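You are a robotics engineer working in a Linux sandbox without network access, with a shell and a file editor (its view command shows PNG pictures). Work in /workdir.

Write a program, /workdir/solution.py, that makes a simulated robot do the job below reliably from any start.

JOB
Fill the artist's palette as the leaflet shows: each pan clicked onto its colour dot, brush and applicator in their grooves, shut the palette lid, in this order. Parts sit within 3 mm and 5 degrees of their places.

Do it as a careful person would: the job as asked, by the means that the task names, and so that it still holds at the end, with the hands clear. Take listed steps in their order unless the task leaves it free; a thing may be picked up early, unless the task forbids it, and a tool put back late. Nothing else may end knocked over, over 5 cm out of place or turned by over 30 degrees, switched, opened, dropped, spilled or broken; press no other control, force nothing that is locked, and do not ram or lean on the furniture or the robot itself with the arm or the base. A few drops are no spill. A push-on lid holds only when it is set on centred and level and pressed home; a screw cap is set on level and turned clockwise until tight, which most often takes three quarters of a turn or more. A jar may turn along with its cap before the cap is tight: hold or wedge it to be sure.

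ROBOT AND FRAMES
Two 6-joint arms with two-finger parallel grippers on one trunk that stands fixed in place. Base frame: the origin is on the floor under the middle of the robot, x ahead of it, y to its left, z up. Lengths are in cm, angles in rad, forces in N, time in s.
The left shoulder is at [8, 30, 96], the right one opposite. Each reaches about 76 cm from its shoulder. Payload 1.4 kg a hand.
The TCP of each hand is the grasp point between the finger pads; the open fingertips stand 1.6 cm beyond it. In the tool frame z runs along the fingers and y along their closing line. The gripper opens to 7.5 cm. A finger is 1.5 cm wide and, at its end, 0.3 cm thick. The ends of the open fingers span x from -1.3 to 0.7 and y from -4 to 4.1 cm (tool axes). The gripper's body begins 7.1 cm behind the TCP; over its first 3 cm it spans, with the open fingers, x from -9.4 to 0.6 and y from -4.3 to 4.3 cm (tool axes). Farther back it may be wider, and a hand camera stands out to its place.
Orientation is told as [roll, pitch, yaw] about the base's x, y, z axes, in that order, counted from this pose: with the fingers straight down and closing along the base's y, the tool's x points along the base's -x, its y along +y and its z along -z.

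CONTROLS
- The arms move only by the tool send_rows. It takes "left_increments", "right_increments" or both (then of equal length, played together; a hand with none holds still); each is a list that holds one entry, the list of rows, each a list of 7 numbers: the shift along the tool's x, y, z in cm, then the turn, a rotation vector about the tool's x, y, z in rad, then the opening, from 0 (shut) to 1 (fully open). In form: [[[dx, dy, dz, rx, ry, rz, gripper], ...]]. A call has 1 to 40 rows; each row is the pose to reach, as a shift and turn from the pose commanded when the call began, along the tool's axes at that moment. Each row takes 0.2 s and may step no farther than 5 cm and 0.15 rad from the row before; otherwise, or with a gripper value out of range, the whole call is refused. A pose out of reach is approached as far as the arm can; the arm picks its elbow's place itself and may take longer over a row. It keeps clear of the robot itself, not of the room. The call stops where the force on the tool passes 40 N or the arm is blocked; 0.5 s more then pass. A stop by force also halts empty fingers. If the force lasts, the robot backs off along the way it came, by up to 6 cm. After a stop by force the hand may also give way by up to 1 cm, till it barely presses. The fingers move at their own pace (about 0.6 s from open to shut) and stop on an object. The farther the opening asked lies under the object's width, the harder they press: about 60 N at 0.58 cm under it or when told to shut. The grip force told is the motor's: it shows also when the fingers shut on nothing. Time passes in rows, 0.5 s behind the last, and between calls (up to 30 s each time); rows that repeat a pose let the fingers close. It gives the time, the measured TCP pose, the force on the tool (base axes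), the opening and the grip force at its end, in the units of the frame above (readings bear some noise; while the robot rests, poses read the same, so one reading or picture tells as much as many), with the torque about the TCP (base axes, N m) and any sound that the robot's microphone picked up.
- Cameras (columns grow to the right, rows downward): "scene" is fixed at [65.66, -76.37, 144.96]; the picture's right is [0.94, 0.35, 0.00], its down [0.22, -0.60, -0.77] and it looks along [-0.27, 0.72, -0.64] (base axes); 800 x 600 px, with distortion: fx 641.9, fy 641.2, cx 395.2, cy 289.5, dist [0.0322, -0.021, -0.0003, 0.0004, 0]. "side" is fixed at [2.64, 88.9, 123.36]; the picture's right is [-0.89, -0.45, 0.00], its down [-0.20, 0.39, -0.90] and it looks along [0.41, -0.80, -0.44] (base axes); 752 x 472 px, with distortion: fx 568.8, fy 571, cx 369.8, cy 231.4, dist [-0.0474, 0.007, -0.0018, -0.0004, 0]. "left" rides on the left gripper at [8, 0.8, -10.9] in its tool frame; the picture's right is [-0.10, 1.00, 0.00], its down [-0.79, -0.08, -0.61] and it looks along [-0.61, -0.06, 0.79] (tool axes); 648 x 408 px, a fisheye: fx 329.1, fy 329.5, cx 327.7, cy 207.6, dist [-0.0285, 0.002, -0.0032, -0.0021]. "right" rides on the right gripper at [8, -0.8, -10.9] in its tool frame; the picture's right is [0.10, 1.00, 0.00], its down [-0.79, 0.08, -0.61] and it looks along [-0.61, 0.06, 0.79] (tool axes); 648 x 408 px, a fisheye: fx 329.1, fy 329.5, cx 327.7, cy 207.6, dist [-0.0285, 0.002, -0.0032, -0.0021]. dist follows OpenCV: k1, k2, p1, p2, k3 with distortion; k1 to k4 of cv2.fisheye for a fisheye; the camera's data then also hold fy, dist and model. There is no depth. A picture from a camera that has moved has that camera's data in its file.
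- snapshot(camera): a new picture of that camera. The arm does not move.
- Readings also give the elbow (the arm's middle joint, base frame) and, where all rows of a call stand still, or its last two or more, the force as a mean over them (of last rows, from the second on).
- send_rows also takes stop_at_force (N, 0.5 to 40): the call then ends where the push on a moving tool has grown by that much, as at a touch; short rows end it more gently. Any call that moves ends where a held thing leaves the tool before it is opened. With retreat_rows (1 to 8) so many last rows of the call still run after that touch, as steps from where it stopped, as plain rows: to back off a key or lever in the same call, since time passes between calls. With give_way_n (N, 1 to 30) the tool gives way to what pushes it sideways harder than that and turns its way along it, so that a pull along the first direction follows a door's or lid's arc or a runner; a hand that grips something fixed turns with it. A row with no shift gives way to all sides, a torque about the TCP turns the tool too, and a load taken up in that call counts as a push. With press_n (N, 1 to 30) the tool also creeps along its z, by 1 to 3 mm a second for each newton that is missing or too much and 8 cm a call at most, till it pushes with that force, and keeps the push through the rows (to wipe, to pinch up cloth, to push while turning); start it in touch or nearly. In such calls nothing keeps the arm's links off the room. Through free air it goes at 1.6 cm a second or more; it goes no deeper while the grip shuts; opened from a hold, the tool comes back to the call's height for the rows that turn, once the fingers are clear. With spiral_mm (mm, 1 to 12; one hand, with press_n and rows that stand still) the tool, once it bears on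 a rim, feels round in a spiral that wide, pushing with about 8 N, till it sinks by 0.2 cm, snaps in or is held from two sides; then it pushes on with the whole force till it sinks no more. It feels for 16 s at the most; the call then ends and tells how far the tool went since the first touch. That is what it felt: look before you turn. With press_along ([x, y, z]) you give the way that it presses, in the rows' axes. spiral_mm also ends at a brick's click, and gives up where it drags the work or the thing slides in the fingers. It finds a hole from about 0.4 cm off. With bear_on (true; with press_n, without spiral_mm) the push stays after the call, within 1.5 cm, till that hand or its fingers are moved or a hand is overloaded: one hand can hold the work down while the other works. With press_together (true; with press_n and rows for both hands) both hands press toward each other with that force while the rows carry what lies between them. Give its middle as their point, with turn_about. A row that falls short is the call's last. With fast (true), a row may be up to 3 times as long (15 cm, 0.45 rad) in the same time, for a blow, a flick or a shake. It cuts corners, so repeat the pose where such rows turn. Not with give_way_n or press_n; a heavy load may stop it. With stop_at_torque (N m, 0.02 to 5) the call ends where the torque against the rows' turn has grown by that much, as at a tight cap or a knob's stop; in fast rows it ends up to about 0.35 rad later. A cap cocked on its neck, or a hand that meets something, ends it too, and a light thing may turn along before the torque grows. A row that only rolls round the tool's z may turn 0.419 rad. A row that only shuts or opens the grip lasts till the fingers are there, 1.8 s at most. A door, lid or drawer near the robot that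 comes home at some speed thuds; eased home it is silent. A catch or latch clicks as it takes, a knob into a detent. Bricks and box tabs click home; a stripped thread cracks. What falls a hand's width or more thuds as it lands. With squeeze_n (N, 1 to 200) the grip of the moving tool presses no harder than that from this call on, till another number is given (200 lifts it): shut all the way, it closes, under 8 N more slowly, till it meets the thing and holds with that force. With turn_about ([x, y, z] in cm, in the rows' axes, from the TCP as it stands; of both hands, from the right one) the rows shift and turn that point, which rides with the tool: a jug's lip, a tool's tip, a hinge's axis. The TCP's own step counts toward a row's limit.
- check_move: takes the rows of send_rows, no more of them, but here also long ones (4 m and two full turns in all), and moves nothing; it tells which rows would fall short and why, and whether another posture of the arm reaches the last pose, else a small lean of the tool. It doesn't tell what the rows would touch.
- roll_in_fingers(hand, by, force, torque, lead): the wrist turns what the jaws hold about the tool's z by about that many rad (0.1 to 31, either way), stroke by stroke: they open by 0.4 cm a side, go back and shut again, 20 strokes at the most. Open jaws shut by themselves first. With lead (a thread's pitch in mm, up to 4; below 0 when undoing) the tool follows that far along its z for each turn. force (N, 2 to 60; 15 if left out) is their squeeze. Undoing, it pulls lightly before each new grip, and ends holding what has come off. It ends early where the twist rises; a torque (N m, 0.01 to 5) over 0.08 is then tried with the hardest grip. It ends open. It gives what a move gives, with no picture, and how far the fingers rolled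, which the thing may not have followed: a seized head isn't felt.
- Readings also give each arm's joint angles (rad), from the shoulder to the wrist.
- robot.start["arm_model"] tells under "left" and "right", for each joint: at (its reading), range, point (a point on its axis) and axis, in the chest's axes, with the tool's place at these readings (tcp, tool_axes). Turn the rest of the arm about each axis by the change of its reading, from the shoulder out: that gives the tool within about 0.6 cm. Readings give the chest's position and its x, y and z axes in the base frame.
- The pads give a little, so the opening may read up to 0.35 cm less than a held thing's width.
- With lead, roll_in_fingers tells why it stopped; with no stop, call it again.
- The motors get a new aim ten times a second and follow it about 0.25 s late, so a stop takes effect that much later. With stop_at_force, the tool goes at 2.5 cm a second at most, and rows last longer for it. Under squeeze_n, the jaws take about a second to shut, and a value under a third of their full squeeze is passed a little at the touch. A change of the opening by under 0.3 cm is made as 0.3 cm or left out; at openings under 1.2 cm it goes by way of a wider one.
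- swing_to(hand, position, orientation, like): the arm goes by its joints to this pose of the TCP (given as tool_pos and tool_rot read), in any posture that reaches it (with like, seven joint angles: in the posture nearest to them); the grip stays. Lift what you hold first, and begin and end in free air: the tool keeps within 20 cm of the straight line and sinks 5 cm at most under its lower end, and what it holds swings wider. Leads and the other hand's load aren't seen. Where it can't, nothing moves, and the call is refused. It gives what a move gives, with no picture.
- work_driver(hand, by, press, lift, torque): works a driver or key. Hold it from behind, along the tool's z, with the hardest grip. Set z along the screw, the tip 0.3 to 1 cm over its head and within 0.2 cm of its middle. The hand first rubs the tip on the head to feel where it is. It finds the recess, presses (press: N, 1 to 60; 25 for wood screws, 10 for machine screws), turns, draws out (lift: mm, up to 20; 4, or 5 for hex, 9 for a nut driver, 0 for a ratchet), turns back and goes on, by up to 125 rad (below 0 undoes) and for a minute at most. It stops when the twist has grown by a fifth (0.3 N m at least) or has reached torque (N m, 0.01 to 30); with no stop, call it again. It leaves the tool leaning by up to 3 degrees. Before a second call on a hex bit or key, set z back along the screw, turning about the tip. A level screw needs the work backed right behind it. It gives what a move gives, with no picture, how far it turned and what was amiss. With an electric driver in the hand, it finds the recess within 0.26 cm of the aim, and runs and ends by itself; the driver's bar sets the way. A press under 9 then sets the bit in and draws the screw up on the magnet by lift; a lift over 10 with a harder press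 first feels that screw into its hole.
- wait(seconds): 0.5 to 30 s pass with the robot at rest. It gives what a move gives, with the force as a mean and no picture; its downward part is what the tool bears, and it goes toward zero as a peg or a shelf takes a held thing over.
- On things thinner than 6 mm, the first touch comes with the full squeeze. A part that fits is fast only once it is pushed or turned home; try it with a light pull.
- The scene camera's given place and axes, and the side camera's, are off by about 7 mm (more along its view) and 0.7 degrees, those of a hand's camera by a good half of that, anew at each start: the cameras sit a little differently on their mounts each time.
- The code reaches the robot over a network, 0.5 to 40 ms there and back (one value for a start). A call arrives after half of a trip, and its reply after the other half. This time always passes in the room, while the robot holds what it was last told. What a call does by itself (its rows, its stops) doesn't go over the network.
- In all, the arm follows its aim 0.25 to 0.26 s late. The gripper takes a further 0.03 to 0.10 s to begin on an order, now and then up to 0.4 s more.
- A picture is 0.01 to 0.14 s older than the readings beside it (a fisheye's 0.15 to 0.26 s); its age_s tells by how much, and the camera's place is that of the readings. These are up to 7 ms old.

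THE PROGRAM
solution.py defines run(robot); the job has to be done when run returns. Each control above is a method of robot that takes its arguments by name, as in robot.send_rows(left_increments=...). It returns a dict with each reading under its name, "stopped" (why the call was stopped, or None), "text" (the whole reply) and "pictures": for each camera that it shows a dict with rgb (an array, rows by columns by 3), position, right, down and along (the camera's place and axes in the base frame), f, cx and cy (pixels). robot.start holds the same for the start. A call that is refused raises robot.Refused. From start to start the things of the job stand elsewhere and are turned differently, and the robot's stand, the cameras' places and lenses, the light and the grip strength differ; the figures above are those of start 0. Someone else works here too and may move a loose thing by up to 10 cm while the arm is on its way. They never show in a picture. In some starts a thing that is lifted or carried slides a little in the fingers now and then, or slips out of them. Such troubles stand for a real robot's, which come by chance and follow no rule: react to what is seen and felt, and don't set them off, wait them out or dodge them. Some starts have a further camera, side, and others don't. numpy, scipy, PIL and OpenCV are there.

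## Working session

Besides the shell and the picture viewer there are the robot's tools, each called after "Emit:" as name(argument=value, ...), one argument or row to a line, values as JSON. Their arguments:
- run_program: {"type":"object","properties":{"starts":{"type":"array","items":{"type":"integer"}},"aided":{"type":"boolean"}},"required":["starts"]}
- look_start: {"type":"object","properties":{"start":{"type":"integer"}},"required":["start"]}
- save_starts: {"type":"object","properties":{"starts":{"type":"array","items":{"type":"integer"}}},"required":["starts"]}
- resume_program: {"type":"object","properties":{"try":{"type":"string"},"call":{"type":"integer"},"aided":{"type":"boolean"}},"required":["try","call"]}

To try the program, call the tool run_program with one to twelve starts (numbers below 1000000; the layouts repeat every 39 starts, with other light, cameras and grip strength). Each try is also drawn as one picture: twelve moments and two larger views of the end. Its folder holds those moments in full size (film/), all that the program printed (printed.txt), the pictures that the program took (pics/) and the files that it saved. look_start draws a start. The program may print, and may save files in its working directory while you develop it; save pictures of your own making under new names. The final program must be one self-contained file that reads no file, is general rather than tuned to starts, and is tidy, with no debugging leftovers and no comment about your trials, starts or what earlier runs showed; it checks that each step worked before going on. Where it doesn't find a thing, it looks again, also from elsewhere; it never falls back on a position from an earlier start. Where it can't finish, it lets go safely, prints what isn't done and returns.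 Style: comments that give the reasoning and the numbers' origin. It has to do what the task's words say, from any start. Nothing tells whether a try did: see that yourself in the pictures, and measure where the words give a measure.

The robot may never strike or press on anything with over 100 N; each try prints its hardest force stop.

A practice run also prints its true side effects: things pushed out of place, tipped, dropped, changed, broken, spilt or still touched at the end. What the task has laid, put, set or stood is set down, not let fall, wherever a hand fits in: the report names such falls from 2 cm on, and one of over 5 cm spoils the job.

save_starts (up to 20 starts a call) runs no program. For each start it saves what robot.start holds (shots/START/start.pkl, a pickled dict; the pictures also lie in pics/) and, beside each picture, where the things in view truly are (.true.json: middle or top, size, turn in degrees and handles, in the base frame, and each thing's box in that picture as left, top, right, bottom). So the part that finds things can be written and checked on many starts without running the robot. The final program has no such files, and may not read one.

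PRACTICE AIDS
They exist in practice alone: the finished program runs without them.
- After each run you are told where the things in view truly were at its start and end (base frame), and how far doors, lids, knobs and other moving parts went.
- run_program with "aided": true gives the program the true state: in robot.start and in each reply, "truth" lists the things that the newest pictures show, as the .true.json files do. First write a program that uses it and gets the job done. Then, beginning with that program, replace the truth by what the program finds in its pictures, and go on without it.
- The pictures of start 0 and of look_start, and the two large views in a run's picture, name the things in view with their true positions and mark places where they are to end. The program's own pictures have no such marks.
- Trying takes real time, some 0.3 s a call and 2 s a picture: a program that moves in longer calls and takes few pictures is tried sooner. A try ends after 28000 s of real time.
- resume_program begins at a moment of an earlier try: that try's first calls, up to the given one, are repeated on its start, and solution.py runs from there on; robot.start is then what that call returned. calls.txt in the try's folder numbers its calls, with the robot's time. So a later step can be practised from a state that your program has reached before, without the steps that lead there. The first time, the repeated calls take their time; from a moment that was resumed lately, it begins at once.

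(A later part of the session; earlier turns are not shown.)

```bash
cd /workdir; cat w/src/a_core.py w/src/b_vision.py
```

```text
"""Fill the artist's palette as its leaflet shows, then shut the lid.

The wells leave 0.6 mm of room round a pan, while the fingertips lie up to 2 cm
from where the joints say. So each arm is first calibrated against the palette
with its own camera, and every part is then steered over its well in pictures
that show both. A pan snaps audibly only in its own well: that is the check.

Lengths are in cm, angles in rad. Places are in the palette's frame: the origin
is the middle of the pink well on the top face, x points from the grooves to the
hinge, y to the left, z up. Sizes of the things and of the hand were measured in
the cameras' pictures unless another source is named.
"""
from contextlib import contextmanager, suppress
from copy import copy
from dataclasses import dataclass
from itertools import product

import cv2
import numpy as np
from scipy.optimize import least_squares, linear_sum_assignment
from scipy.spatial.transform import Rotation

UP = np.array([0.0, 0.0, 1.0])
RANDOM = np.random.default_rng(0)       # for the poses that planning tries out


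class Setback(Exception):
    """A step did not work; the message says what was seen or felt."""


# ------------------------------------------------------------------ the things

TABLE_Z = -1.4
TABLE = (-24.0, 36.0, -65.0, 42.5)      # x from, x to, y from, y to
PLATE = (-10.55, 7.05, -22.3, 2.73)     # the palette's white top face
FIXTURE = (-11.8, 7.5, -23.8, 4.2)      # the dark nest that holds the palette
WELL_DEPTH = 0.5
ON_PALETTE_Z = -0.3                     # a stray part lies on the face, in a well, or askew between
DOT_RADIUS, DOT_Z = 0.62, -0.455
HINGE = np.array([7.3, np.mean(PLATE[2:]), 0.1])                # its middle
LID_LENGTH, LID_WIDTH, LID_THICKNESS = 17.85, PLATE[3] - PLATE[2], 1.1
CLASP = np.array([-18.35, 0, 1.0])      # the gold tab's middle, from the hinge, with the lid shut
LID_OPEN = np.radians(130)              # where the open lid rests on its stop
LID_WIDE = np.radians(108)              # from here on it is out of the way at the wells
LID_STAYS = np.radians([100, 85, 73])   # the hinge's friction holds it from 55 to 120 degrees
LID_START = LID_STAYS[1]                # a stroke down from here and back leaves it standing
LID_LOW = np.radians(14)                # borne by a finger, it lets the other hand pass over
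LEAFLET_LEAN = np.radians(30)


@dataclass(frozen=True)
class Shape:
    """A footprint: a rectangle, or a disc. Its x runs along the length."""
    length: float
    width: float
    round: bool = False
    shift: float = 0.0                  # of its middle along x

    def distance(self, xy):
        """Signed distance of points, given in the shape's axes, from its edge."""
        x, y = xy[..., 0] - self.shift, xy[..., 1]
        if self.round:
            return np.hypot(x, y) - self.width / 2
        dx, dy = np.abs(x) - self.length / 2, np.abs(y) - self.width / 2
        outside = np.hypot(np.maximum(dx, 0), np.maximum(dy, 0))
        return outside + np.minimum(np.maximum(dx, dy), 0)

    def outline(self, spacing=0.3, grow=0.0):
        """Points along the edge and their outward normals, both with z = 0."""
        a, b = self.length / 2 + grow, self.width / 2 + grow
        if self.round:
            t = np.linspace(0, 2 * np.pi, max(8, int(2 * np.pi * b / spacing)), endpoint=False)
            normals = np.stack([np.cos(t), np.sin(t), 0 * t], 1)
            return normals * b, normals
        points, normals = [], []
        for (nx, ny), out, half in (((1, 0), a, b), ((-1, 0), a, b), ((0, 1), b, a), ((0, -1), b, a)):
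            count = max(3, int(2 * half / spacing))
            for t in np.linspace(-half, half, count + 2)[1:-1]:
                points.append((self.shift + nx * out - ny * t, ny * out + nx * t, 0))
                normals.append((nx, ny, 0))
        return np.array(points, float), np.array(normals, float)


@dataclass(frozen=True)
class Kind:
    body: Shape
    height: float
    face: Shape                         # the evenly coloured area that is tracked
    well: Shape
    gloss: float                        # by how much (log) the lamps may brighten the face
    band: tuple = ()                    # a stick's most vivid stretch: from, to, and its colour change

    @property
    def pan(self):
        """Pans have a metal rim, a colour dot and a snap; the two sticks just lie in their grooves."""
        return not self.band

    @property
    def lever(self):
        """How far an error in yaw moves its ends, per rad."""
        return 0.0 if self.body.round else self.body.length / 2


EYE_SHADOW = Kind(Shape(2.6, 2.6, True), 1.1, Shape(2.4, 2.4, True), Shape(2.72, 2.72, True), 0.04)
BLUSHER = Kind(Shape(4.8, 2.7), 1.1, Shape(4.6, 2.5), Shape(4.92, 2.82), 0.04)
BRUSH = Kind(Shape(13.0, 1.2), 1.2, Shape(8.6, 1.2, shift=-2.2), Shape(13.3, 1.36), 0.6,
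             band=(2.08, 4.38, (0.5, 0.5, -1)))                   # the gold ferrule
APPLICATOR = Kind(Shape(7.0, 1.1), 0.95, Shape(4.0, 0.9), Shape(7.3, 1.26), 0.2,
                  band=(-2.0, 2.0, (1, -1, 0)))                 # the pink handle

# The leaflet's order, each with its well's middle and its colour as red, green
# and blue over those of the grey table, which cancels light and colour cast.
LEAFLET = [
    ("cream pan", EYE_SHADOW, (4.2, 0.0), (1.35, 1.23, 1.06)),
    ("beige pan", EYE_SHADOW, (4.2, -4.2), (1.18, 0.93, 0.71)),
    ("orange pan", EYE_SHADOW, (4.2, -8.4), (1.16, 0.64, 0.35)),
    ("brown pan", EYE_SHADOW, (4.2, -12.6), (0.61, 0.43, 0.35)),
    ("pink pan", EYE_SHADOW, (0.0, 0.0), (1.31, 0.87, 0.97)),
    ("red pan", EYE_SHADOW, (0.0, -4.2), (0.97, 0.35, 0.37)),
    ("purple pan", EYE_SHADOW, (0.0, -8.4), (0.65, 0.44, 0.72)),
    ("black pan", EYE_SHADOW, (0.0, -12.6), (0.33, 0.32, 0.31)),
    ("yellow pan", EYE_SHADOW, (-4.2, 0.0), (1.31, 1.09, 0.42)),
    ("green pan", EYE_SHADOW, (-4.2, -4.2), (0.52, 0.72, 0.40)),
    ("teal pan", EYE_SHADOW, (-4.2, -8.4), (0.34, 0.78, 0.76)),
    ("blue pan", EYE_SHADOW, (-4.2, -12.6), (0.38, 0.48, 0.84)),
    ("pink blusher", BLUSHER, (4.2, -18.5), (1.39, 0.91, 0.97)),
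    ("orange blusher", BLUSHER, (0.0, -18.5), (1.28, 0.78, 0.55)),
    ("brown blusher", BLUSHER, (-4.2, -18.5), (0.92, 0.59, 0.43)),
    ("brush", BRUSH, (-8.19, -5.3), (0.32, 0.30, 0.30)),
    ("applicator", APPLICATOR, (-8.19, -17.5), (1.02, 0.52, 0.68)),
]
STICK_ROUNDING = 0.3
HOME_YAW = -np.pi / 2                   # long parts lie along y, the brush's head to the right


class Part:
    """One thing of the job. A place is x, y, the z of its underside, and yaw."""

    def __init__(self, name, kind, well, colour):
        self.name, self.kind, self.colour = name, kind, np.array(colour)
        self.home = np.array([*well, -WELL_DEPTH, HOME_YAW])
        self.place = None               # where it was last seen
        self.vouched = False            # a view from elsewhere has found it where the hand's own did not
        self.done = False


# -------------------------------------------------------------------- geometry

def rot(axis, angle):
    """Rotation matrices about x (0), y (1) or z (2), for any array of angles."""
    angle = np.asarray(angle, float)
    i, j = (axis + 1) % 3, (axis + 2) % 3
    m = np.zeros(angle.shape + (3, 3))
    m[..., axis, axis] = 1
    m[..., i, i] = m[..., j, j] = np.cos(angle)
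    m[..., j, i], m[..., i, j] = np.sin(angle), -np.sin(angle)
    return m


def turn_matrix(vector):
    return Rotation.from_rotvec(vector).as_matrix()


def turn_vector(matrix):
    return Rotation.from_matrix(matrix).as_rotvec()


def unit(v):
    return v / (np.linalg.norm(v, axis=-1, keepdims=True) + 1e-12)


def wrap(angle, period=2 * np.pi):
    return (angle + period / 2) % period - period / 2


def put(points, place, height=0.0):
    """Points given in a part's axes, when the part lies at this place."""
    return points @ rot(2, place[3]).T + place[:3] + height * UP


def carried(thing, before, after):
    """A place or a pose after the shift and the turn about z that take before to after."""
    turn = after[3] - before[3]
    return np.r_[after[:3] + rot(2, turn) @ (thing[:3] - before[:3]), thing[3] + turn, thing[4:]]


def distance_to(shape, place, points):
    """Signed distance, seen from above, of points from a footprint at a place."""
    return shape.distance((points[..., :2] - place[:2]) @ rot(2, place[3])[:2, :2])


def within(area, points, grow=0.0):
    x, y = points[..., 0], points[..., 1]
    return (x > area[0] - grow) & (x < area[1] + grow) & (y > area[2] - grow) & (y < area[3] + grow)


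# The links, from robot.start["arm_model"]: a base joint about z, three joints
# that pitch in one plane, then a joint across the hand and the roll about it.
BASES = {"left": np.array([6.0, 30.0, 96.0]), "right": np.array([6.0, -30.0, 96.0])}
SHOULDER, UPPER_ARM, FOREARM, FOREARM_BEND, WRIST_LINK = 2.0, 26.4, 25.22, 0.24, 7.4
WRIST = np.array([-4.4, 0.0, -16.63])   # where the last two axes cross, in tool axes
# The elbow is straight at FOREARM_BEND. Under ELBOW_BENT the hand settles up to
# 1 cm high or low, so that last 0.6 cm of reach is used only where nothing else will do.
ELBOW_BENT = 0.57
JOINT_LOW = np.array([-2.5, -1.5, 0.34, -1.536, -1.536, -2.059])
JOINT_HIGH = np.array([2.5, 2.05, 3.05, 1.536, 1.536, 2.059])
FINGERS_DOWN = np.diag([-1.0, 1.0, -1.0])


def link_pitches(q):
    """Angles from the vertical of the upper arm, the forearm and the wrist link."""
    return q[..., 1], q[..., 1] + q[..., 2] - FOREARM_BEND, q[..., 1] + q[..., 2] + q[..., 3]


def forward(q):
    """The TCP's place from the arm's base, and the tool's axes, for joint angles."""
    a, b, c = link_pitches(q)
    out = SHOULDER + UPPER_ARM * np.sin(a) + FOREARM * np.sin(b) + WRIST_LINK * np.sin(c)
    up = UPPER_ARM * np.cos(a) + FOREARM * np.cos(b) + WRIST_LINK * np.cos(c)
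    axes = rot(2, q[..., 0]) @ rot(1, c) @ rot(0, q[..., 4]) @ rot(2, q[..., 5])
    wrist = np.stack([out * np.cos(q[..., 0]), out * np.sin(q[..., 0]), up], -1)
    return wrist - axes @ WRIST, axes


def inverse(tcp, axes):
    """Joint angles, elbow up. Beyond reach the elbow comes out under its limit."""
    wrist = tcp + axes @ WRIST
    heading = np.arctan2(wrist[..., 1], wrist[..., 0])
    m = rot(2, -heading) @ axes
    pitch = np.arctan2(m[..., 0, 2], m[..., 2, 2]) % (2 * np.pi)
    across = -np.arcsin(np.clip(m[..., 1, 2], -1, 1))
    roll = np.arctan2(m[..., 1, 0], m[..., 1, 1])
    out = np.hypot(wrist[..., 0], wrist[..., 1]) - SHOULDER - WRIST_LINK * np.sin(pitch)
    up = wrist[..., 2] - WRIST_LINK * np.cos(pitch)
    cosine = (out ** 2 + up ** 2 - UPPER_ARM ** 2 - FOREARM ** 2) / (2 * UPPER_ARM * FOREARM)
    bend = np.arccos(np.clip(cosine, -1, 1))
    shoulder = np.arctan2(out, up) - np.arctan2(FOREARM * np.sin(bend), UPPER_ARM + FOREARM * np.cos(bend))
    elbow = bend + FOREARM_BEND
    return np.stack([heading, shoulder, elbow, pitch - shoulder - elbow, across, roll], -1)


# A finger's cross sections from the tip back: z, x of its slanted edge, thickness.
# Its straight edge, on the camera's side, lies at x = 0.65 and ends in a corner at x = 0.5.
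TIP_CORNER = 0.5
FINGER = np.array([(1.6, -0.5, 0.3), (-1.2, -3.6, 1.0), (-2.9, -5.5, 1.8), (-5.0, -9.6, 2.7), (-6.5, -9.6, 2.9)])
RAIL = np.array([(x, y, z) for x in (-9.4, 0.6) for y in (-4.8, 4.8) for z in (-6.5, -9.0)])


def finger_pieces(opening):
    """Corners of convex pieces that make up the two fingers, in tool axes."""
    rings = [[(0.65, 0, z), (0.65, thick, z), (x, 0.3, z), (x, 0, z)] for z, x, thick in FINGER]
    rings[0][:2] = [(TIP_CORNER, 0, 1.6), (TIP_CORNER, 0.3, 1.6)]
    pieces = np.array([a + b for a, b in zip(rings, rings[1:])]) + [0, opening / 2, 0]
    return np.concatenate([pieces, pieces * [1, -1, 1]])


# ---------------------------------------------------------------------- vision

class View:
    """A picture with the place and axes (right, down, along) of its camera."""

    def __init__(self, picture, position, axes, hidden=None):
        self.picture, self.position, self.axes = picture, position, axes
        self.rgb = np.asarray(picture["rgb"], np.float32)
        self.hidden = np.zeros(self.rgb.shape[:2], np.uint8) if hidden is None else hidden

    def moved(self, step):
        """The view after a shift step[:3] and a turn step[3:] of its camera."""
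        return View(self.picture, self.position + step[:3], turn_matrix(step[3:]) @ self.axes, self.hidden)

    def project(self, points):
        """Pixels of points, by OpenCV's two lens models."""
        x, y, z = np.moveaxis((points - self.position) @ self.axes, -1, 0)
        k = self.picture["dist"]
        if self.picture["model"] == "fisheye":
            r = np.hypot(x, y) + 1e-9
            t = np.arctan2(r, z)
            t2 = np.minimum(t * t, 1.5)
            scale = t * (1 + t2 * (k[0] + t2 * (k[1] + t2 * (k[2] + t2 * k[3])))) / r
            a, b = x * scale, y * scale
        else:
            x, y = x / np.maximum(z, 1e-3), y / np.maximum(z, 1e-3)
            r2 = np.minimum(x * x + y * y, 1.0)
            scale = 1 + r2 * (k[0] + r2 * (k[1] + r2 * k[4]))
            a = x * scale + 2 * k[2] * x * y + k[3] * (r2 + 2 * x * x)
            b = y * scale + 2 * k[3] * x * y + k[2] * (r2 + 2 * y * y)
        p = self.picture
        return np.stack([p["f"] * a + p["cx"], p["fy"] * b + p["cy"]], -1)

    def shows(self, pixels):
        """Which pixels lie in the picture, inside a fisheye's circle, and are not hidden."""
        height, width = self.hidden.shape
        u, v = pixels[..., 0], pixels[..., 1]
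        good = (u > 4) & (u < width - 5) & (v > 4) & (v < height - 5)
        if self.picture["model"] == "fisheye":
            good &= np.hypot(u - self.picture["cx"], v - self.picture["cy"]) < 0.94 * self.picture["f"]
        rows, columns = np.clip(v, 0, height - 1).astype(int), np.clip(u, 0, width - 1).astype(int)
        return good & (self.hidden[rows, columns] == 0)

    def colours(self, pixels):
        return sample(self.rgb, pixels)

    def hide(self, corners, margin=4):
        """Mark the convex body with these corners, and a margin in pixels, as hidden."""
        between = (corners[:, None] + corners[None]).reshape(-1, 3) / 2    # a fisheye bends edges
        hull = cv2.convexHull(np.round(self.project(between)).astype(np.int32))
        cv2.fillConvexPoly(self.hidden, hull, 1)
        if margin:
            cv2.polylines(self.hidden, [hull], True, 1, 2 * margin)


def as_told(picture, origin):
    """The view with its camera where the robot says, seen from this origin in the base frame."""
    axes = Rotation.from_matrix(np.stack([picture[k] for k in ("right", "down", "along")], 1)).as_matrix()
    return View(picture, picture["position"] - origin, axes)


def balanced(picture, cast):
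    """A picture with its camera's colour cast taken out."""
    return dict(picture, rgb=(picture["rgb"] / cast).astype(np.float32))


def sample(image, pixels):
    """An image's values at an array of (column, row) positions, interpolated."""
    maps = pixels.reshape(-1, pixels.shape[-2], 2).astype(np.float32)
    values = cv2.remap(image, maps, None, cv2.INTER_LINEAR, borderMode=cv2.BORDER_REPLICATE)
    return values.reshape(pixels.shape[:-1] + image.shape[2:])


def grid(area, z, step):
    """Points over an area at a height: rows run along x, columns along y."""
    x, y = np.meshgrid(np.arange(area[0], area[1], step), np.arange(area[2], area[3], step), indexing="ij")
    return np.stack([x, y, np.full_like(x, z)], -1)


def find_edges(view, points, normals, contrasts, reach):
    """Search across a model's edges, reach pixels either way, for the picture's.

    contrasts are the directions in RGB in which the colour changes outward.
    Gives the edges' normals in the picture, the edge pixels, and which were found.
    """
    pixels = view.project(points)
    along = unit(view.project(points + 0.01 * np.cross(UP, normals)) - pixels)
    across = along[:, ::-1] * [1, -1]
    across *= np.sign(np.sum(across * (view.project(points + 0.01 * normals) - pixels), 1))[:, None]
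    steps = np.arange(-reach - 1.5, reach + 1.6, 0.5)
    lines = pixels[:, None] + steps[:, None] * across[:, None]
    # Four lines side by side take the grain out.
    colours = view.colours(lines[:, None] + np.arange(-1.5, 2)[:, None, None] * along[:, None, None]).mean(1)
    profile = np.einsum("nsc,nc->ns", colours, contrasts)
    rise = profile[:, 4:] - profile[:, :-4]
    steps = steps[2:-2]
    best = 1 + np.argmax(rise[:, 1:-1] * (1 - 0.3 * (steps[1:-1] / reach) ** 2), 1)
    before, peak, after = (rise[np.arange(len(best)), best + i] for i in (-1, 0, 1))
    offset = steps[best] + 0.25 * np.clip((after - before) / np.maximum(2 * peak - before - after, 1e-6), -1, 1)
    edges = pixels + offset[:, None] * across
    # A rise of 4 grey levels is about three times what is left of the grain.
    return across, edges, (peak > 4) & (peak >= np.maximum(before, after)) & view.shows(edges)


def fit_edges(view, predict, edges_of, spread, reaches):
    """Move a model onto the picture's edges, by robust Gauss-Newton steps.

    predict(x) gives the view and the points for parameters x, edges_of(x) the
    normals and contrasts, spread the parameters' prior standard deviations.
    Gives x, the picture's information matrix and gradient, and which edges fit.
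    """
    x = np.zeros(len(spread))
    for reach in reaches:
        now, points = predict(x)
        across, edges, found = find_edges(now, points, *edges_of(x), reach)

        def misses(trial):
            seen_from, moved_points = predict(trial)
            return np.sum(across * (edges - seen_from.project(moved_points)), 1)

        slope = np.stack([(misses(x) - misses(x + 1e-4 * e)) / 1e-4 for e in np.eye(len(x))], 1)
        for scale in (0.8, 0.4, 0.25, 0.25):
            miss = misses(x)
            # Neighbouring edge points err together, so each counts as good to 0.6 px only.
            weight = found / (1 + (miss / (scale * reach)) ** 2) ** 2 / 0.6 ** 2
            information, gradient = slope.T @ (weight[:, None] * slope), slope.T @ (weight * miss)
            step = np.linalg.solve(information + np.diag(spread ** -2.0), gradient - x / spread ** 2)
            x = x + step
    return x, information, gradient - information @ step, found & (np.abs(misses(x)) < 0.9)


BRIGHTER = unit(np.ones(3))
WHITE = np.array([1.41, 1.36, 1.29])    # the palette's colour over the table's


def face_contrast(part):
    """The colour change from a part's face to its grey rim, or to the table.

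    Rims may be lit or shaded, so it is the loss of hue that marks the edge;
    only black things are told by brightness.
    """
    hue = part.colour - part.colour.mean()
    return BRIGHTER if np.linalg.norm(hue) < 0.08 else -unit(hue)


def face_outline(part, place, eye):
    """The edge of a part's coloured face as a camera at eye sees it, in the part's axes."""
    points, normals = part.kind.face.outline(0.25)
    points = points + part.kind.height * UP
    if not part.kind.pan:
        # A stick's sides have its colour too, so its outline is where the sight grazes its rounded edges.
        _, y, z = (eye - place[:3]) @ rot(2, place[3])
        grazed = normals[:, 1:2] * unit(np.array([0, z, -y]))
        flat = part.kind.face.width / 2 - STICK_ROUNDING
        sides = points * [1, 0, 0.5] + STICK_ROUNDING * grazed + flat * np.clip(8 * grazed, -1, 1)
        points = np.where(normals[:, 1:2] != 0, sides, points - 0.1 * UP)
    return points, normals


def palette_edges(view, parts):
    """The palette's edges that this view shows: rims, dots, seated pans and the plate."""
    sets = []

    def add(points, normals, place, contrast, keep=slice(None)):
        points, normals = put(points, place)[keep], (normals @ rot(2, place[3]).T)[keep]
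        sets.append((points, normals, np.tile(contrast, (len(points), 1))))

    def crossing(points, z):
        """Where the lines of sight to these points pass height z."""
        rays = view.position - points
        return points + rays * np.maximum((z - points[:, 2:]) / rays[:, 2:], 0)

    for part in parts:
        if not part.done:
            points, normals = part.kind.well.outline(0.4)
            add(points + WELL_DEPTH * UP, normals, part.home, BRIGHTER)
        if part.kind.pan and part.done:
            points, normals = part.kind.face.outline(0.4)
            add(points + part.kind.height * UP, normals, part.home, face_contrast(part))
        elif part.kind.pan:
            points, normals = Shape(2 * DOT_RADIUS, 2 * DOT_RADIUS, True).outline(0.25)
            points = points + (WELL_DEPTH + DOT_Z) * UP
            in_sight = distance_to(part.kind.well, part.home, crossing(put(points, part.home), 0)) < -0.15
            add(points, normals, part.home, unit(0.9 * WHITE - part.colour), in_sight)
    # The plate's edge is sharp only where the camera looks out over it, not onto its white side.
    middle = np.array([np.mean(PLATE[:2]), np.mean(PLATE[2:]), 0, 0])
    points, normals = Shape(PLATE[1] - PLATE[0], PLATE[3] - PLATE[2]).outline(0.8)
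    outward = np.sum((put(points, middle) - view.position) * normals, 1) > 1
    add(points, normals, middle, -BRIGHTER, outward & (normals[:, 0] < 0.5))

    points, normals, contrasts = (np.concatenate(a) for a in zip(*sets))
    keep = view.shows(view.project(points)) & (unit(view.position - points)[:, 2] > 0.3)
    for part in parts:
        if part.done:
            top = part.kind.height - WELL_DEPTH
            for z in (top / 2, top):
                keep &= (points[:, 2] > 0) | (distance_to(part.kind.body, part.home, crossing(points, z)) > 0.15)
    return points[keep], normals[keep], contrasts[keep]


def fit_palette(view, parts, spread, reaches):
    """Correct a view's camera by the palette's edges.

    Gives the corrected view, the correction that the picture alone asks for with
    its covariance, and the share of the expected edges that were found in place.
    """
    points, normals, contrasts = palette_edges(view, parts)
    if len(points) < 40:
        return view, None, None, 0.0
    x, information, gradient, good = fit_edges(
        view, lambda x: (view.moved(x), points), lambda x: (normals, contrasts), np.repeat(spread, 3), reaches)
    covariance = np.linalg.inv(information + np.diag(np.repeat([3.0, 0.2], 3) ** -2.0))
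    return view.moved(x), x + covariance @ gradient, covariance, good.mean()


def palette_template(parts, step, filled=False):
    points = grid(FIXTURE, 0.0, step / 5)
    image = np.where(within(PLATE, points)[..., None], WHITE, 0.45)
    for part in parts:
        image[distance_to(part.kind.well, part.home, points) < 0] = 0.75 * WHITE
        if part.done or filled:
            image[distance_to(part.kind.face, part.home, points) < 0] = part.colour
        elif part.kind.pan:
            image[np.linalg.norm(points[..., :2] - part.home[:2], axis=-1) < DOT_RADIUS] = part.colour
    return cv2.resize(image.astype(np.float32), None, fx=0.2, fy=0.2, interpolation=cv2.INTER_AREA)


def search_palette(view, parts, reach, heights, yaws):
    """Find the palette by its whole pattern, up to reach from where it is expected.

    Gives the view shifted and turned to match, and the correlation reached.
    """
    step = 0.25
    template = palette_template(parts, step)
    area = np.add(FIXTURE, [-reach, reach, -reach, reach])
    best, best_score = view, -1.0
    for height in heights:
        for yaw in yaws:
            turned = view.moved(np.r_[rot(2, yaw) @ view.position - view.position + height * UP, yaw * UP])
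            pixels = turned.project(grid(area, -0.1, step))
            image = turned.colours(pixels)
            image[~turned.shows(pixels)] = np.median(image)
            scores = cv2.matchTemplate(image, template, cv2.TM_CCOEFF_NORMED)
            if scores.max() > best_score:
                shift = (np.array(np.unravel_index(scores.argmax(), scores.shape)) - 0.4) * step - reach
                best, best_score = turned.moved(np.r_[-shift, 0, 0, 0, 0]), scores.max()
    return best, best_score


def locate_leaflet(views, parts):
    """The x of the leaflet's foot and the y of its right edge, or None.

    Its last panel shows the filled palette at 0.37 of its size, with the pink well
    5.8 cm up the board and 9.4 cm from the edge. Only at the board's true distance
    do all views put that drawing in the same place.
    """
    scale, step, reach = 0.37, 0.5, 36
    template = palette_template(parts, step, filled=True)[4:-4, 5:-5]
    drawing = grid(np.add(FIXTURE, [0, 0, -reach, reach]), 0, step) * scale + [5.8, 6, 0]
    board = drawing[..., ::-1] @ rot(1, LEAFLET_LEAN).T
    found = []
    for foot in np.arange(11, 19, 0.3):
        pixels = [view.project(board + [foot, 0, TABLE_Z]) for view in views]
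        shown = np.array([view.shows(p) for view, p in zip(views, pixels)], np.float32)[..., None]
        images = np.array([view.colours(p) for view, p in zip(views, pixels)])
        images -= [cv2.GaussianBlur(image, (0, 0), 8) for image in images]
        scores = cv2.matchTemplate((images * shown).sum(0) / (shown.sum(0) + 0.5), template, cv2.TM_CCOEFF_NORMED)
        column = np.unravel_index(scores.argmax(), scores.shape)[1]
        found.append((scores.max(), foot, 6 - 9.4 + scale * ((column - 4.6) * step - reach)))
    dev(f"leaflet {np.array(max(found))}")  #dev
    return max(found)[1:] if max(found)[0] > 0.4 else None


def on_lid(points, angles):
    """Points given from the hinge with the lid shut, for each of these angles."""
    return HINGE + points @ np.swapaxes(rot(1, angles), -1, -2)


def locate_lid(views):
    """The angle that puts the lid's gold clasp where the views show it, or None.

    The clasp is 5 cm long, and the white frame beside it goes on past both its ends.
    """
    angles = np.radians(np.arange(-3, 135, 0.25))
    clasp = on_lid(CLASP + np.outer([-2, -1.2, -0.4, 0.4, 1.2, 2], [0, 1, 0]), angles)
    frame = on_lid(CLASP + [0.6, 0, 0] + np.outer([-9, -7, -5, -3.2, 3.2, 5, 7, 9], [0, 1, 0]), angles)
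    scores = np.zeros(len(angles))
    for view in views:
        gold, white = (tones(view.colours(view.project(points)) / 150) for points in (clasp, frame))
        # Gold has more red than green, and by far the least blue.
        vivid = np.sort(gold[..., 2] - 2 * np.abs(gold[..., 1] - 0.4 * gold[..., 2]), 1)[:, 1]
        plain = np.sort(np.linalg.norm(white[..., 1:], axis=-1), 1)[:, -2]
        scores += view.shows(view.project(clasp)).all(1) * np.clip(vivid - plain, 0, 0.5)
    dev(f"  clasp {np.degrees(angles[scores.argmax()]):.1f} score {scores.max():.2f}")  #dev
    near = np.abs(angles - angles[scores.argmax()]) < 0.12
    dev(f"  rival {np.degrees(angles[(scores * ~near).argmax()]):.1f} {scores[~near].max():.2f}", 2)  #dev
    # A line of sight may cross the clasp's arc twice, so the best angle must be well ahead of all others.
    if scores.max() < scores[~near].max() + 0.15:
        return None
    return angles[near & (scores >= 0.6 * scores.max())].mean()


def locate_fingertips(views, opening):
    """Pixels of the two fingertips, from views (in tool axes) with the same opening.

    The fingers are dark in every picture while the background changes, so the
    brighter pictures, pixel by pixel, leave their clean silhouette.
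    """
    silhouette = np.percentile([v.rgb.mean(-1) for v in views], 75, axis=0).astype(np.float32)
    fine = dict(views[0].picture, rgb=np.zeros(np.multiply(silhouette.shape, 4), np.float32))
    fine.update({key: 4 * fine[key] + centre for key, centre in (("f", 0), ("fy", 0), ("cx", 1.5), ("cy", 1.5))})
    drawn = View(fine, views[0].position, views[0].axes)
    for piece in finger_pieces(opening):
        drawn.hide(piece, 0)
    model = cv2.resize(1 - drawn.hidden.astype(np.float32), None, fx=0.25, fy=0.25, interpolation=cv2.INTER_AREA)
    found = []
    for expected in views[0].project(fingertips(opening)):
        u, v = np.round(expected).astype(int)
        reach = 45                      # pixels; the mount's error of some 5 mm makes about 15
        scores = cv2.matchTemplate(silhouette[v - 10 - reach:v + 20 + reach, u - 20 - reach:u + 20 + reach],
                                   model[v - 10:v + 20, u - 20:u + 20], cv2.TM_CCOEFF_NORMED)
        scores = cv2.resize(scores, None, fx=8, fy=8, interpolation=cv2.INTER_CUBIC)
        if scores.max() < 0.8:
            return None
        found.append(expected + (np.array(np.unravel_index(scores.argmax(), scores.shape)[::-1]) - 3.5) / 8 - reach)
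    return np.array(found)


def fingertips(opening):
    return np.array([[TIP_CORNER, -opening / 2, 1.6], [TIP_CORNER, opening / 2, 1.6]])
```

```bash
cd /workdir; cat w/src/c_detect.py w/src/d_arm.py
```

```text
# ----------------------------------------------------------- recognising parts

def colour_cast(view):
    """A camera's colour cast, from the white between the palette's wells."""
    pixels = view.project(np.array([(x, y, 0) for x in (-6.3, -2.1, 2.1) for y in (-2.1, -6.3, -10.5, -15.0)]))
    colours = view.colours(pixels)[view.shows(pixels)]
    colours = colours[colours.max(1) < 250] if (colours.max(1) < 250).any() else colours    # glare clips
    cast = np.median(colours, 0) / WHITE if len(colours) else np.ones(3)
    return cast / cast.mean()


def tones(ratios):
    """Log brightness, red over green and green over blue: shade changes only the first."""
    logs = np.log(np.maximum(ratios, 0) + 0.08)
    return np.stack([logs.mean(-1), logs[..., 0] - logs[..., 1], logs[..., 1] - logs[..., 2]], -1)


def hand_shade(view, points):
    """By how much (log) the hand, 14 cm ahead of its camera, may darken a face more than its ground."""
    return 0.05 + 0.9 * np.exp(-np.linalg.norm(points - view.position - 14 * view.axes[:, 2], axis=-1) / 4.5)


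def mismatch(tone, part, shade, brightness_spread=0.08):
    """How many standard deviations a tone lies from a part's own.

    Glare and the lid's pane wash a colour out by a third or so, but keep its hue.
    """
    own = tones(part.colour)
    strength = np.linalg.norm(own[1:])
    kept = np.clip(1 + (tone - own)[..., 1:] @ own[1:] / (strength ** 2 + 0.01), 0.6, 1.15)
    hue = np.linalg.norm(tone[..., 1:] - kept[..., None] * own[1:], axis=-1) / (0.025 + 0.04 * strength)
    brighter = tone[..., 0] - own[0]
    brightness = (brighter - np.clip(brighter, -shade, part.kind.gloss)) / brightness_spread
    return np.sqrt(hue ** 2 + ((1 - kept) / 0.2) ** 2 + brightness ** 2)


def sharpness(view, points, normal=UP):
    """Pixels per cm on a surface at these points, in the foreshortened direction."""
    rays = view.position - points
    return view.picture["f"] * (rays @ normal) / np.sum(rays * rays, -1)


def slide_stick(view, part, place, reach):
    """A stick's place after sliding it along its length onto its band, and the band's contrast.

    The stick's own ends would be mixed up with those of its groove.
    """
    start, end, change = part.kind.band
    shifts = np.arange(-reach, reach, 0.02)
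    score = 0
    for edge, inward in ((start, 1), (end, -1)):
        for depth in (-0.3, -0.2, -0.1, -0.05, 0.05, 0.1, 0.2, 0.3):
            points = np.array([[(edge + inward * depth + shift, y, -0.1) for shift in shifts] for y in (-0.2, 0, 0.2)])
            colours = view.colours(view.project(put(points, place, part.kind.height))).mean(0)
            score = score + np.sign(depth) * colours @ change / 8
    return np.r_[put(np.array([shifts[score.argmax()], 0, 0]), place), place[3]], score.max()


def fit_part(view, part, place, spread, reaches):
    """Refine a part's place on its face's edge; spread is for its x, y, z and yaw.

    Gives the place and the share of the unhidden outline that was found on it.
    """
    points, normals = face_outline(part, place, view.position)
    if not part.kind.pan:
        points, normals = points[normals[:, 0] == 0], normals[normals[:, 0] == 0]
    shown = view.shows(view.project(put(points, place)))
    if shown.sum() < 8:
        return place, 0.0
    contrasts = np.tile(face_contrast(part), (shown.sum(), 1))
    x, _, _, good = fit_edges(view, lambda x: (view, put(points[shown], place + x)),
                              lambda x: (normals[shown] @ rot(2, place[3] + x[3]).T, contrasts),
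                              np.array(spread), reaches)
    place = place + x
    if not part.kind.pan:
        place, _ = slide_stick(view, part, place, 2.0)
    return place, good.mean()


def face_share(view, part, place):
    """How much of a face's edge shows, and how much of that has its colour just inside but not outside."""
    points, normals = face_outline(part, place, view.position)
    inside, outside = (view.project(put(points + d * normals, place)) for d in (-0.35, 0.35))
    shown = view.shows(inside) & view.shows(outside)
    if shown.sum() < 8:
        return 0.0, 0.0
    inside, outside = (tones(view.colours(p)[shown] / 150) for p in (inside, outside))
    # A stick's top and sides are lit differently, so brightness says less there.
    weights = [0.6 if part.kind.pan else 0.3, 1, 1]
    inside, outside = (np.linalg.norm((t - np.median(inside, 0)) * weights, axis=1) for t in (inside, outside))
    return shown.mean(), np.mean((inside < 0.6 * np.median(outside)) & (outside > 0.45 * np.median(outside)))


def face_tone(view, part, place):
    """The tone of a part's face against the ground round it, and how far that ground is from grey."""
    face = part.kind.face
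    inner = np.concatenate([face.outline(0.4, grow)[0] for grow in (0.1 - 0.45 * face.width, -0.25 * face.width)])
    ring = put(part.kind.body.outline(0.5, 1.4)[0], place)
    pixels = view.project(ring)
    shown = view.shows(pixels)
    if shown.sum() < 6:
        return np.zeros(3), np.inf
    ground = (view.colours(pixels) / np.where(within(PLATE, ring)[:, None], WHITE, 1))[shown]
    # The darker half of the ring holds the part's own side and shadow, wells and the nest.
    ground = np.median(ground[ground.sum(1) >= np.median(ground.sum(1))], 0)
    face = np.median(view.colours(view.project(put(inner, place, part.kind.height))), 0)
    return tones(face / ground), np.linalg.norm(tones(ground / ground.mean())[1:])


def has_ferrule(view, place):
    spots = np.array([(x, y, 0.8) for x in np.linspace(*BRUSH.band[:2], 6)[1:-1] for y in (-0.3, 0, 0.3)])
    red, green, blue = view.colours(view.project(put(spots, place))).T
    return np.mean((red + 5 > green) & (green > 1.25 * blue + 5)) > 0.3


@dataclass
class Sighting:
    kind: Kind
    place: np.ndarray
    tone: np.ndarray
    shade: float
    quality: float                      # about the pixels per cm that it was seen with


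def confirm(view, part, place, look_alikes=(), expected=False):
    """Test a hunch about a part: its outline must be there, and its or a look-alike's colour inside.

    Less will do where the part is expected, for the hand may hide and shade it there.
    """
    wide = max(2.0, 0.6 * view.picture["f"] / np.linalg.norm(view.position - place[:3]))    # 0.6 cm in pixels
    place, edges = fit_part(view, part, place, (0.5, 0.5, 0.001, 0.2), (wide, wide, 3, 2, 2))
    shown, share = face_share(view, part, place)
    tone, tint = face_tone(view, part, place)
    shade = hand_shade(view, place[:3] + UP)
    dev_note(edges=edges, shown=shown, share=share, tone=tone, m=None if tone is None else min(mismatch(tone, p, shade) for p in [part, *look_alikes]), place=place)  #dev
    # A disc on a half hidden blusher's end comes to 0.9 of the share with 0.6 shown.
    least_shown, least_share = (0.4, 0.45) if expected else (0.72, 0.92 if part.kind.pan else 0.7)
    # A face that is cocked, or seen at a slant, misses its model's edge by a pixel or two.
    least_edges = 0.15 if expected and share > 0.85 else 0.35
    if shown < least_shown or share < least_share or edges < least_edges or tint > (0.25 if expected else 0.1):
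        return None
    if min(mismatch(tone, other, shade) for other in [part, *look_alikes]) > (4.5 if expected else 3.3):
        return None
    if part.kind is BRUSH and not has_ferrule(view, place):
        return None
    return Sighting(part.kind, place, tone, shade, sharpness(view, place[:3]) * shown * share / (1 + 4 * shade ** 2))


def find_parts(view, parts, area=TABLE, on_palette=False):
    """Everything in a view that has the shape, and roughly the colour, of one of these parts."""
    step, floor = 0.2, ON_PALETTE_Z if on_palette else TABLE_Z
    points = grid(np.add(area, [-7, 7, -7, 7]), floor + 1.0, step)
    pixels = view.project(points)
    # Under 20 degrees or 2.5 pixels a cm a pan's face is too thin a sliver to tell.
    usable = view.shows(pixels) & (unit(view.position - points)[..., 2] > 0.33) & (sharpness(view, points) > 2.5)
    usable &= within(area, points) & within(TABLE, points) & (within(FIXTURE, points, 0.3) == on_palette)
    if usable.sum() < 200:
        return []
    image = cv2.GaussianBlur(view.colours(pixels), (0, 0), 0.8)
    grey = np.median(image[usable]) / (WHITE.mean() if on_palette else 1)
    tone, shade = tones(image / grey).astype(np.float32), 1.5 * hand_shade(view, points)
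    features = tone * np.float32([0.5, 1, 1])
    found = []
    # Larger shapes first, since a disc also fits into a blusher's end.
    for kind in (BRUSH, BLUSHER, APPLICATOR, EYE_SHADOW):
        own = [part for part in parts if part.kind is kind]
        if not own:
            continue
        misses = np.array([mismatch(tone[::2, ::2], part, shade[::2, ::2], 0.2) for part in own])
        cells = np.argwhere(usable[::2, ::2] & (misses.min(0) < 3.5)) * 2
        cells = cells[::1 + len(cells) // 6000]
        if not len(cells):
            continue
        face = Shape(kind.face.length, kind.face.width, kind.face.round)
        inner = np.concatenate([face.outline(0.7, -0.35)[0], np.zeros((1, 3))])
        outer = face.outline(0.7, 0.45 if kind.pan else 0.8)[0]
        yaws = np.zeros(1) if face.round else np.arange(0, np.pi, np.pi / (36 if kind is BRUSH else 18))
        scores = []
        for yaw in yaws:
            inside, outside = (sample(features, (cells[:, None] + (p @ rot(2, yaw).T)[:, :2] / step)[..., ::-1])
                               for p in (inner, outer))
            middle = inside.mean(1, keepdims=True)
            # Even inside, and different on most of the way round.
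            scores.append(np.percentile(np.linalg.norm(outside - middle, axis=-1), 25, axis=1)
                          - 1.5 * np.linalg.norm(inside - middle, axis=-1).mean(1))
        scores, best_yaws = np.max(scores, 0), yaws[np.argmax(scores, 0)]
        centres = points[cells[:, 0], cells[:, 1]]
        for other in found:
            scores[distance_to(other.kind.body, other.place, centres) < 0.2] = 0
        for _ in range(len(own) + 6):
            i = scores.argmax()
            if scores[i] < 0.02:
                break
            part = own[misses[:, cells[i, 0] // 2, cells[i, 1] // 2].argmin()]
            middle = np.array([*centres[i, :2], floor, best_yaws[i]])
            scores[distance_to(face, middle, centres) < 0.5] = 0
            for half_turn in (0, np.pi) if kind is BRUSH else (0,):
                place = middle + [0, 0, 0, half_turn]
                place[:3] = put(np.array([-kind.face.shift, 0, 0]), place)
                found += filter(None, [confirm(view, part, place, own)])

    def is_side(sighting):
        """Seen from low down, a pan's grey side looks like a dark pan in front of it."""
        ray = sighting.place[:3] + sighting.kind.height * UP - view.position
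        lower = view.position + ray * (1 - 0.6 / ray[2])
        return any(distance_to(other.kind.body, other.place, lower) < 0.2 for other in found if other.kind.pan and other is not sighting)

    return [sighting for sighting in found if not is_side(sighting)]


def name_sightings(sightings, last_places):
    """Share sightings out among parts, by colour and by where each lay before. Gives {part: sighting}."""
    kept, parts = [], list(last_places)
    for sighting in sorted(sightings, key=lambda s: (s.kind is not BLUSHER, -s.quality)):
        if all(distance_to(k.kind.body, k.place, sighting.place) > 0.3 for k in kept):
            kept.append(sighting)
    refused = 4.0 ** 2
    costs = np.full((len(parts), len(kept) + len(parts)), refused)
    for i, (part, before) in enumerate(last_places.items()):
        for j, sighting in enumerate(kept):
            stayed = before is not None and np.linalg.norm((sighting.place - before)[:2]) < 1.5
            match = mismatch(sighting.tone, part, sighting.shade) ** 2 + 8 / sighting.quality - 9 * stayed
            costs[i, j] = match if sighting.kind is part.kind else 1e3
    return {parts[i]: kept[j] for i, j in zip(*linear_sum_assignment(costs)) if costs[i, j] < refused}
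# ------------------------------------------------------------------------ arms

# A pose is x, y, z of the point between the fingertips, then yaw, tilt and roll.
# With yaw along the arm's heading, tilt leans the fingers outward, which lengthens
# the reach; the closing line stays level as long as roll is zero.
TIP = np.array([0.0, 0.0, 1.6])
POSE_WEIGHTS = np.array([1, 1, 1, 25, 25, 25])     # about how far a rad moves the wrist
FULL_OPENING = 7.5
# The joints stick by up to half a degree. Those that a descent does not turn are
# swung this far before each stop, so that they always stick on the same side.
SWING = np.array([0.016, 0, 0, 0, 0.016, 0.016])
STIFFNESS = np.array([8000, 7500, 7500, 1200, 1200, 1000])     # N cm per rad, from pushes on the table


def pose_axes(poses):
    return rot(2, poses[..., 3]) @ rot(1, -poses[..., 4]) @ FINGERS_DOWN @ rot(2, poses[..., 5])


def raised(pose, height):
    return pose + np.multiply.outer(height, [0, 0, 1, 0, 0, 0])


def span(a, b):
    return np.linalg.norm((b - a) * POSE_WEIGHTS, axis=-1)


def line(a, b, step):
    """Poses from a (left out) to b, at most step apart."""
    return np.linspace(a, b, 1 + max(1, int(np.ceil(span(a, b) / step - 1e-6))))[1:]


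def weight_moments(q):
    """The moments (N m) of the arm's own weight about joints 2 to 5, for rough link masses."""
    a, b, c = link_pitches(q)
    hand = rot(1, c) @ rot(0, q[..., 4]) @ rot(2, q[..., 5]) @ (np.array([-4, 0, -11]) - WRIST)
    wrist = 1.15 * WRIST_LINK * np.sin(c) + 0.75 * hand[..., 0]
    elbow = wrist + 2.11 * FOREARM * np.sin(b)
    return 0.0981 * np.stack([elbow + 3.25 * UPPER_ARM * np.sin(a), elbow, wrist, -0.75 * hand[..., 1] * np.cos(c)], -1)


class Calibration:
    """Where an arm's hand and camera truly are for given joint readings."""

    # The unknowns and their spread: joint offsets, the base's shift and lean,
    # the camera's shift and turn on its mount, and the sag per N m of joints 2 to 5.
    SPREAD = np.r_[[0.05] * 6, 2, 2, 2, 0.008, 0.02, [0.4] * 3, [0.007] * 3, 0.001, 0.002, 0.005, 0.01]
    USUAL_SAG = np.array([0.0007, 0, 0.01, 0.021])

    def __init__(self, side, origin):
        self.base = BASES[side] - origin
        sign = 1 if side == "left" else -1          # the mount is as the robot's description gives it
        along = unit(np.array([-0.609, -0.06 * sign, 0.791]))
        right = unit(np.cross(along, [1, 0.098 * sign, 0]))
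        self.nominal = np.array([8.01, 0.8 * sign, -10.97]), np.stack([right, np.cross(along, right), along], 1)
        self.x = np.zeros(len(self.SPREAD))
        self.fixes = []                 # joint readings, camera place and axes, weights
        self.tips = None                # a picture, and the open fingertips' pixels in it

    def sag(self, q):
        return np.insert(weight_moments(q) * (self.USUAL_SAG + self.x[17:]), [0, 4], 0, axis=-1)

    def stand(self):
        return self.base + self.x[6:9], turn_matrix(np.r_[self.x[9:11], 0])

    def mount(self):
        """The camera's place and axes in tool axes."""
        return self.nominal[0] + self.x[11:14], turn_matrix(self.x[14:17]) @ self.nominal[1]

    def tool(self, q):
        base, lean = self.stand()
        tcp, axes = forward(q + self.x[:6] + self.sag(q + self.x[:6]))
        return base + tcp @ lean.T, lean @ axes

    def camera(self, q):
        (tcp, axes), (place, turn) = self.tool(q), self.mount()
        return tcp + axes @ place, axes @ turn

    def eyes(self, poses):
        """Where the camera is at these poses."""
        return poses[..., :3] + pose_axes(poses) @ (self.mount()[0] - TIP)

    def joints(self, poses):
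        """The joint readings at which the hand truly has these poses."""
        base, lean = self.stand()
        axes = pose_axes(poses)
        q = inverse((poses[..., :3] - axes @ TIP - base) @ lean, lean.T @ axes)
        return q - self.sag(q) - self.x[:6]

    def add(self, q, view, covariance):
        """Take in where a picture of the palette put the camera, and fit all anew."""
        # Play in the gears leaves 0.3 mm and 0.001 rad that no model explains.
        covariance = covariance + np.diag(np.repeat([0.03, 0.001], 3) ** 2)
        self.fixes.append((q, view.position, view.axes, np.linalg.inv(np.linalg.cholesky(covariance))))
        self.fit()

    def fit(self):
        q, positions, axes, weights = (np.array(a) for a in zip(*self.fixes))

        def misses(scaled):
            self.x = scaled * self.SPREAD
            position, turn = self.camera(q)
            errors = np.c_[positions - position, turn_vector(axes @ turn.transpose(0, 2, 1))]
            tips = []
            if self.tips:
                tips = View(self.tips[0], *self.mount()).project(fingertips(FULL_OPENING)) - self.tips[1]
            return np.r_[np.einsum("nij,nj->ni", weights, errors).ravel(), np.ravel(tips), scaled]

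        self.x = least_squares(misses, self.x / self.SPREAD, loss="soft_l1", f_scale=2, x_scale="jac").x * self.SPREAD


class Arm:
    """Moves one arm to true poses, and keeps track of what it was last told."""

    def __init__(self, robot, side):
        self.robot, self.side = robot, side
        self.model = None               # set once the palette is found
        self.pose = None                # the pose last aimed at
        self.opening = FULL_OPENING
        self.load = np.zeros((0, 3))    # the corners of what it holds, in tool axes
        self.lag = np.zeros(6)          # how far the joints stop short after a slow descent
        self.heard = ""                 # the sounds since this was last cleared
        self.in_step = True             # whether the command below is exactly the robot's
        self.cast = np.ones(3)          # its camera's colour cast
        self.read(robot.start)
        self.command = forward(self.q)

    def read(self, reply):
        axes = Rotation.from_euler("xyz", reply[self.side + "_tool_rot"]).as_matrix() @ FINGERS_DOWN
        self.q = inverse(reply[self.side + "_tool_pos"] - BASES[self.side], axes)
        self.posture = list(reply[self.side + "_joint angles"])
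        self.gap = reply[self.side + "_opening"]
        self.heard += str(reply.get("heard", ""))
        dev_reply(self, reply)  #dev

    def actual(self):
        """The pose last aimed at, with the position and yaw that the joints have truly reached."""
        tcp, axes = self.model.tool(self.q)
        turned = turn_vector(axes @ pose_axes(self.pose).T)[2]
        return np.r_[tcp + axes @ TIP, self.pose[3] + turned, self.pose[4:]]

    def swing(self, tcp, axes):
        """Go to a reading given outright, which also makes the command known exactly."""
        angles = Rotation.from_matrix(axes @ FINGERS_DOWN).as_euler("xyz")
        self.read(self.robot.swing_to(hand=self.side, position=(tcp + BASES[self.side]).tolist(),
                                      orientation=angles.tolist(), like=self.posture))
        self.command, self.in_step = (tcp, axes), True

    def send(self, joints, **options):
        """Play rows of joint angles. A stop leaves the hand where the robot has put it."""
        path = np.concatenate([inverse(*self.command)[None], np.clip(joints, JOINT_LOW, JOINT_HIGH)])
        tcp, axes = forward(path)
        # Split what is longer than a row may be: 5 cm and 0.15 rad, less a reserve.
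        sizes = np.maximum(np.linalg.norm(np.diff(tcp, axis=0), axis=1) / 4,
                           np.linalg.norm(turn_vector(axes[:-1].transpose(0, 2, 1) @ axes[1:]), axis=1) / 0.125)
        joints = np.concatenate([np.linspace(a, b, 2 + int(size))[1:] for a, b, size in zip(path, path[1:], sizes)])
        # Twenty rows turn by less than pi, so the rows' rotation vectors stay continuous.
        for chunk in np.array_split(joints, 1 + (len(joints) - 1) // 20):
            (tcp, axes), (last_tcp, last_axes) = forward(chunk), self.command
            rows = np.c_[(tcp - last_tcp) @ last_axes, turn_vector(last_axes.T @ axes),
                         np.full(len(chunk), min(1, self.opening / FULL_OPENING))]
            reply = self.robot.send_rows(**{self.side + "_increments": [rows.tolist()]}, **options)
            self.read(reply)
            self.command = tcp[-1], axes[-1]
            trouble = reply["stopped"] or next((reply[key] for key in reply if "out of reach" in key), None)
            if trouble:
                self.command, self.in_step = forward(self.q), False
                raise Setback(f"the {self.side} arm did not get there: {trouble}")

    def move(self, poses, offsets=0):
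        """Go through poses, with these offsets on the joints. After a stop, the pose is the nearest of them."""
        poses = np.array([self.pose, *poses])
        joints = self.model.joints(poses)
        try:
            self.send(joints[1:] + self.lag + offsets)
            self.pose = poses[-1]
        except Setback:
            self.pose = poses[np.linalg.norm(joints - self.q, axis=1).argmin()]
            raise

    def grip(self, opening, squeeze=25):
        """Open or shut; a row that does nothing else lasts till the fingers are there."""
        self.opening = opening
        self.send(inverse(*self.command)[None], squeeze_n=squeeze)

    def settle(self, pose, way=(), rise=1.2, tolerance=np.inf, lever=0.0):
        """Come down slowly on a pose, after these poses, and hop till it is met within tolerance.

        Friction stops the joints some millimetres short, but by the same amount
        each time if they arrive in the same way, so the shortfall is added on.
        An error in yaw counts as it shows at this lever from the fingertips.
        """
        aim = self.model.joints(pose)
        for _ in range(5):
            steps = int(np.ceil(rise / 0.25))
            descent = raised(pose, rise * np.r_[[1] * 5, np.linspace(1, 0, steps + 1)[1:], 0, 0])
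            before, way = way if len(way) else line(self.pose, raised(pose, rise), 1.5), ()
            self.move([*before, *descent], -np.outer(np.pad([0.5, 1, 1, 0.6, 0.25], (len(before), steps + 2)), SWING))
            shortfall = np.clip(aim - self.q, -0.015, 0.015)
            self.lag = np.clip(self.lag + shortfall, -0.03, 0.03)
            dev(f"  settle err {(self.actual() - pose)[:4] * [1, 1, 1, 57.3]} lag {np.degrees(self.lag)}", 2)  #dev
            if np.linalg.norm((self.actual() - pose)[:4] * [1, 1, 0.6, lever]) < tolerance:
                break

    @contextmanager
    def pushing(self, force):
        """Press straight down, by 3 N a row, and ease off at the end. The joints act as springs."""
        rest = inverse(*self.command)
        tcp, axes = forward(rest + 1e-4 * np.eye(7, 6, -1))
        heights = (tcp + axes @ TIP)[:, 2]
        full = rest - force * (heights[1:] - heights[0]) / 1e-4 / STIFFNESS
        steps = int(np.ceil(force / 3))
        self.send(np.r_[np.linspace(rest, full, steps + 1)[1:], [full, full]])
        yield
        self.send(np.linspace(full, rest, steps // 2 + 2)[1:])

    def view(self, picture, q, gap):
        """A picture of this arm's camera, placed by the calibration, with the hand masked."""
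        picture = balanced(picture, self.cast)
        in_hand = View(picture, *self.model.mount())
        # Until the fingertips are located, the mount's error shifts them by some 15 pixels.
        for piece in [*finger_pieces(gap), RAIL]:
            in_hand.hide(piece, 5 if self.model.tips else 16)
        return View(picture, *self.model.camera(q), in_hand.hidden)

    def look(self):
        reply = self.robot.snapshot(camera=self.side)
        picture = reply["pictures"][self.side]
        self.heard += str(reply.get("heard", ""))
        dev_picture(self, picture)  #dev
        if reply.get("heard"): dev(f"HEARD in snapshot {reply['heard']}")  #dev
        # A held part's face shows right up to the pads, so the mask keeps back from them.
        return self.view(picture, self.q, self.gap + (0.9 if len(self.load) else 0))
```

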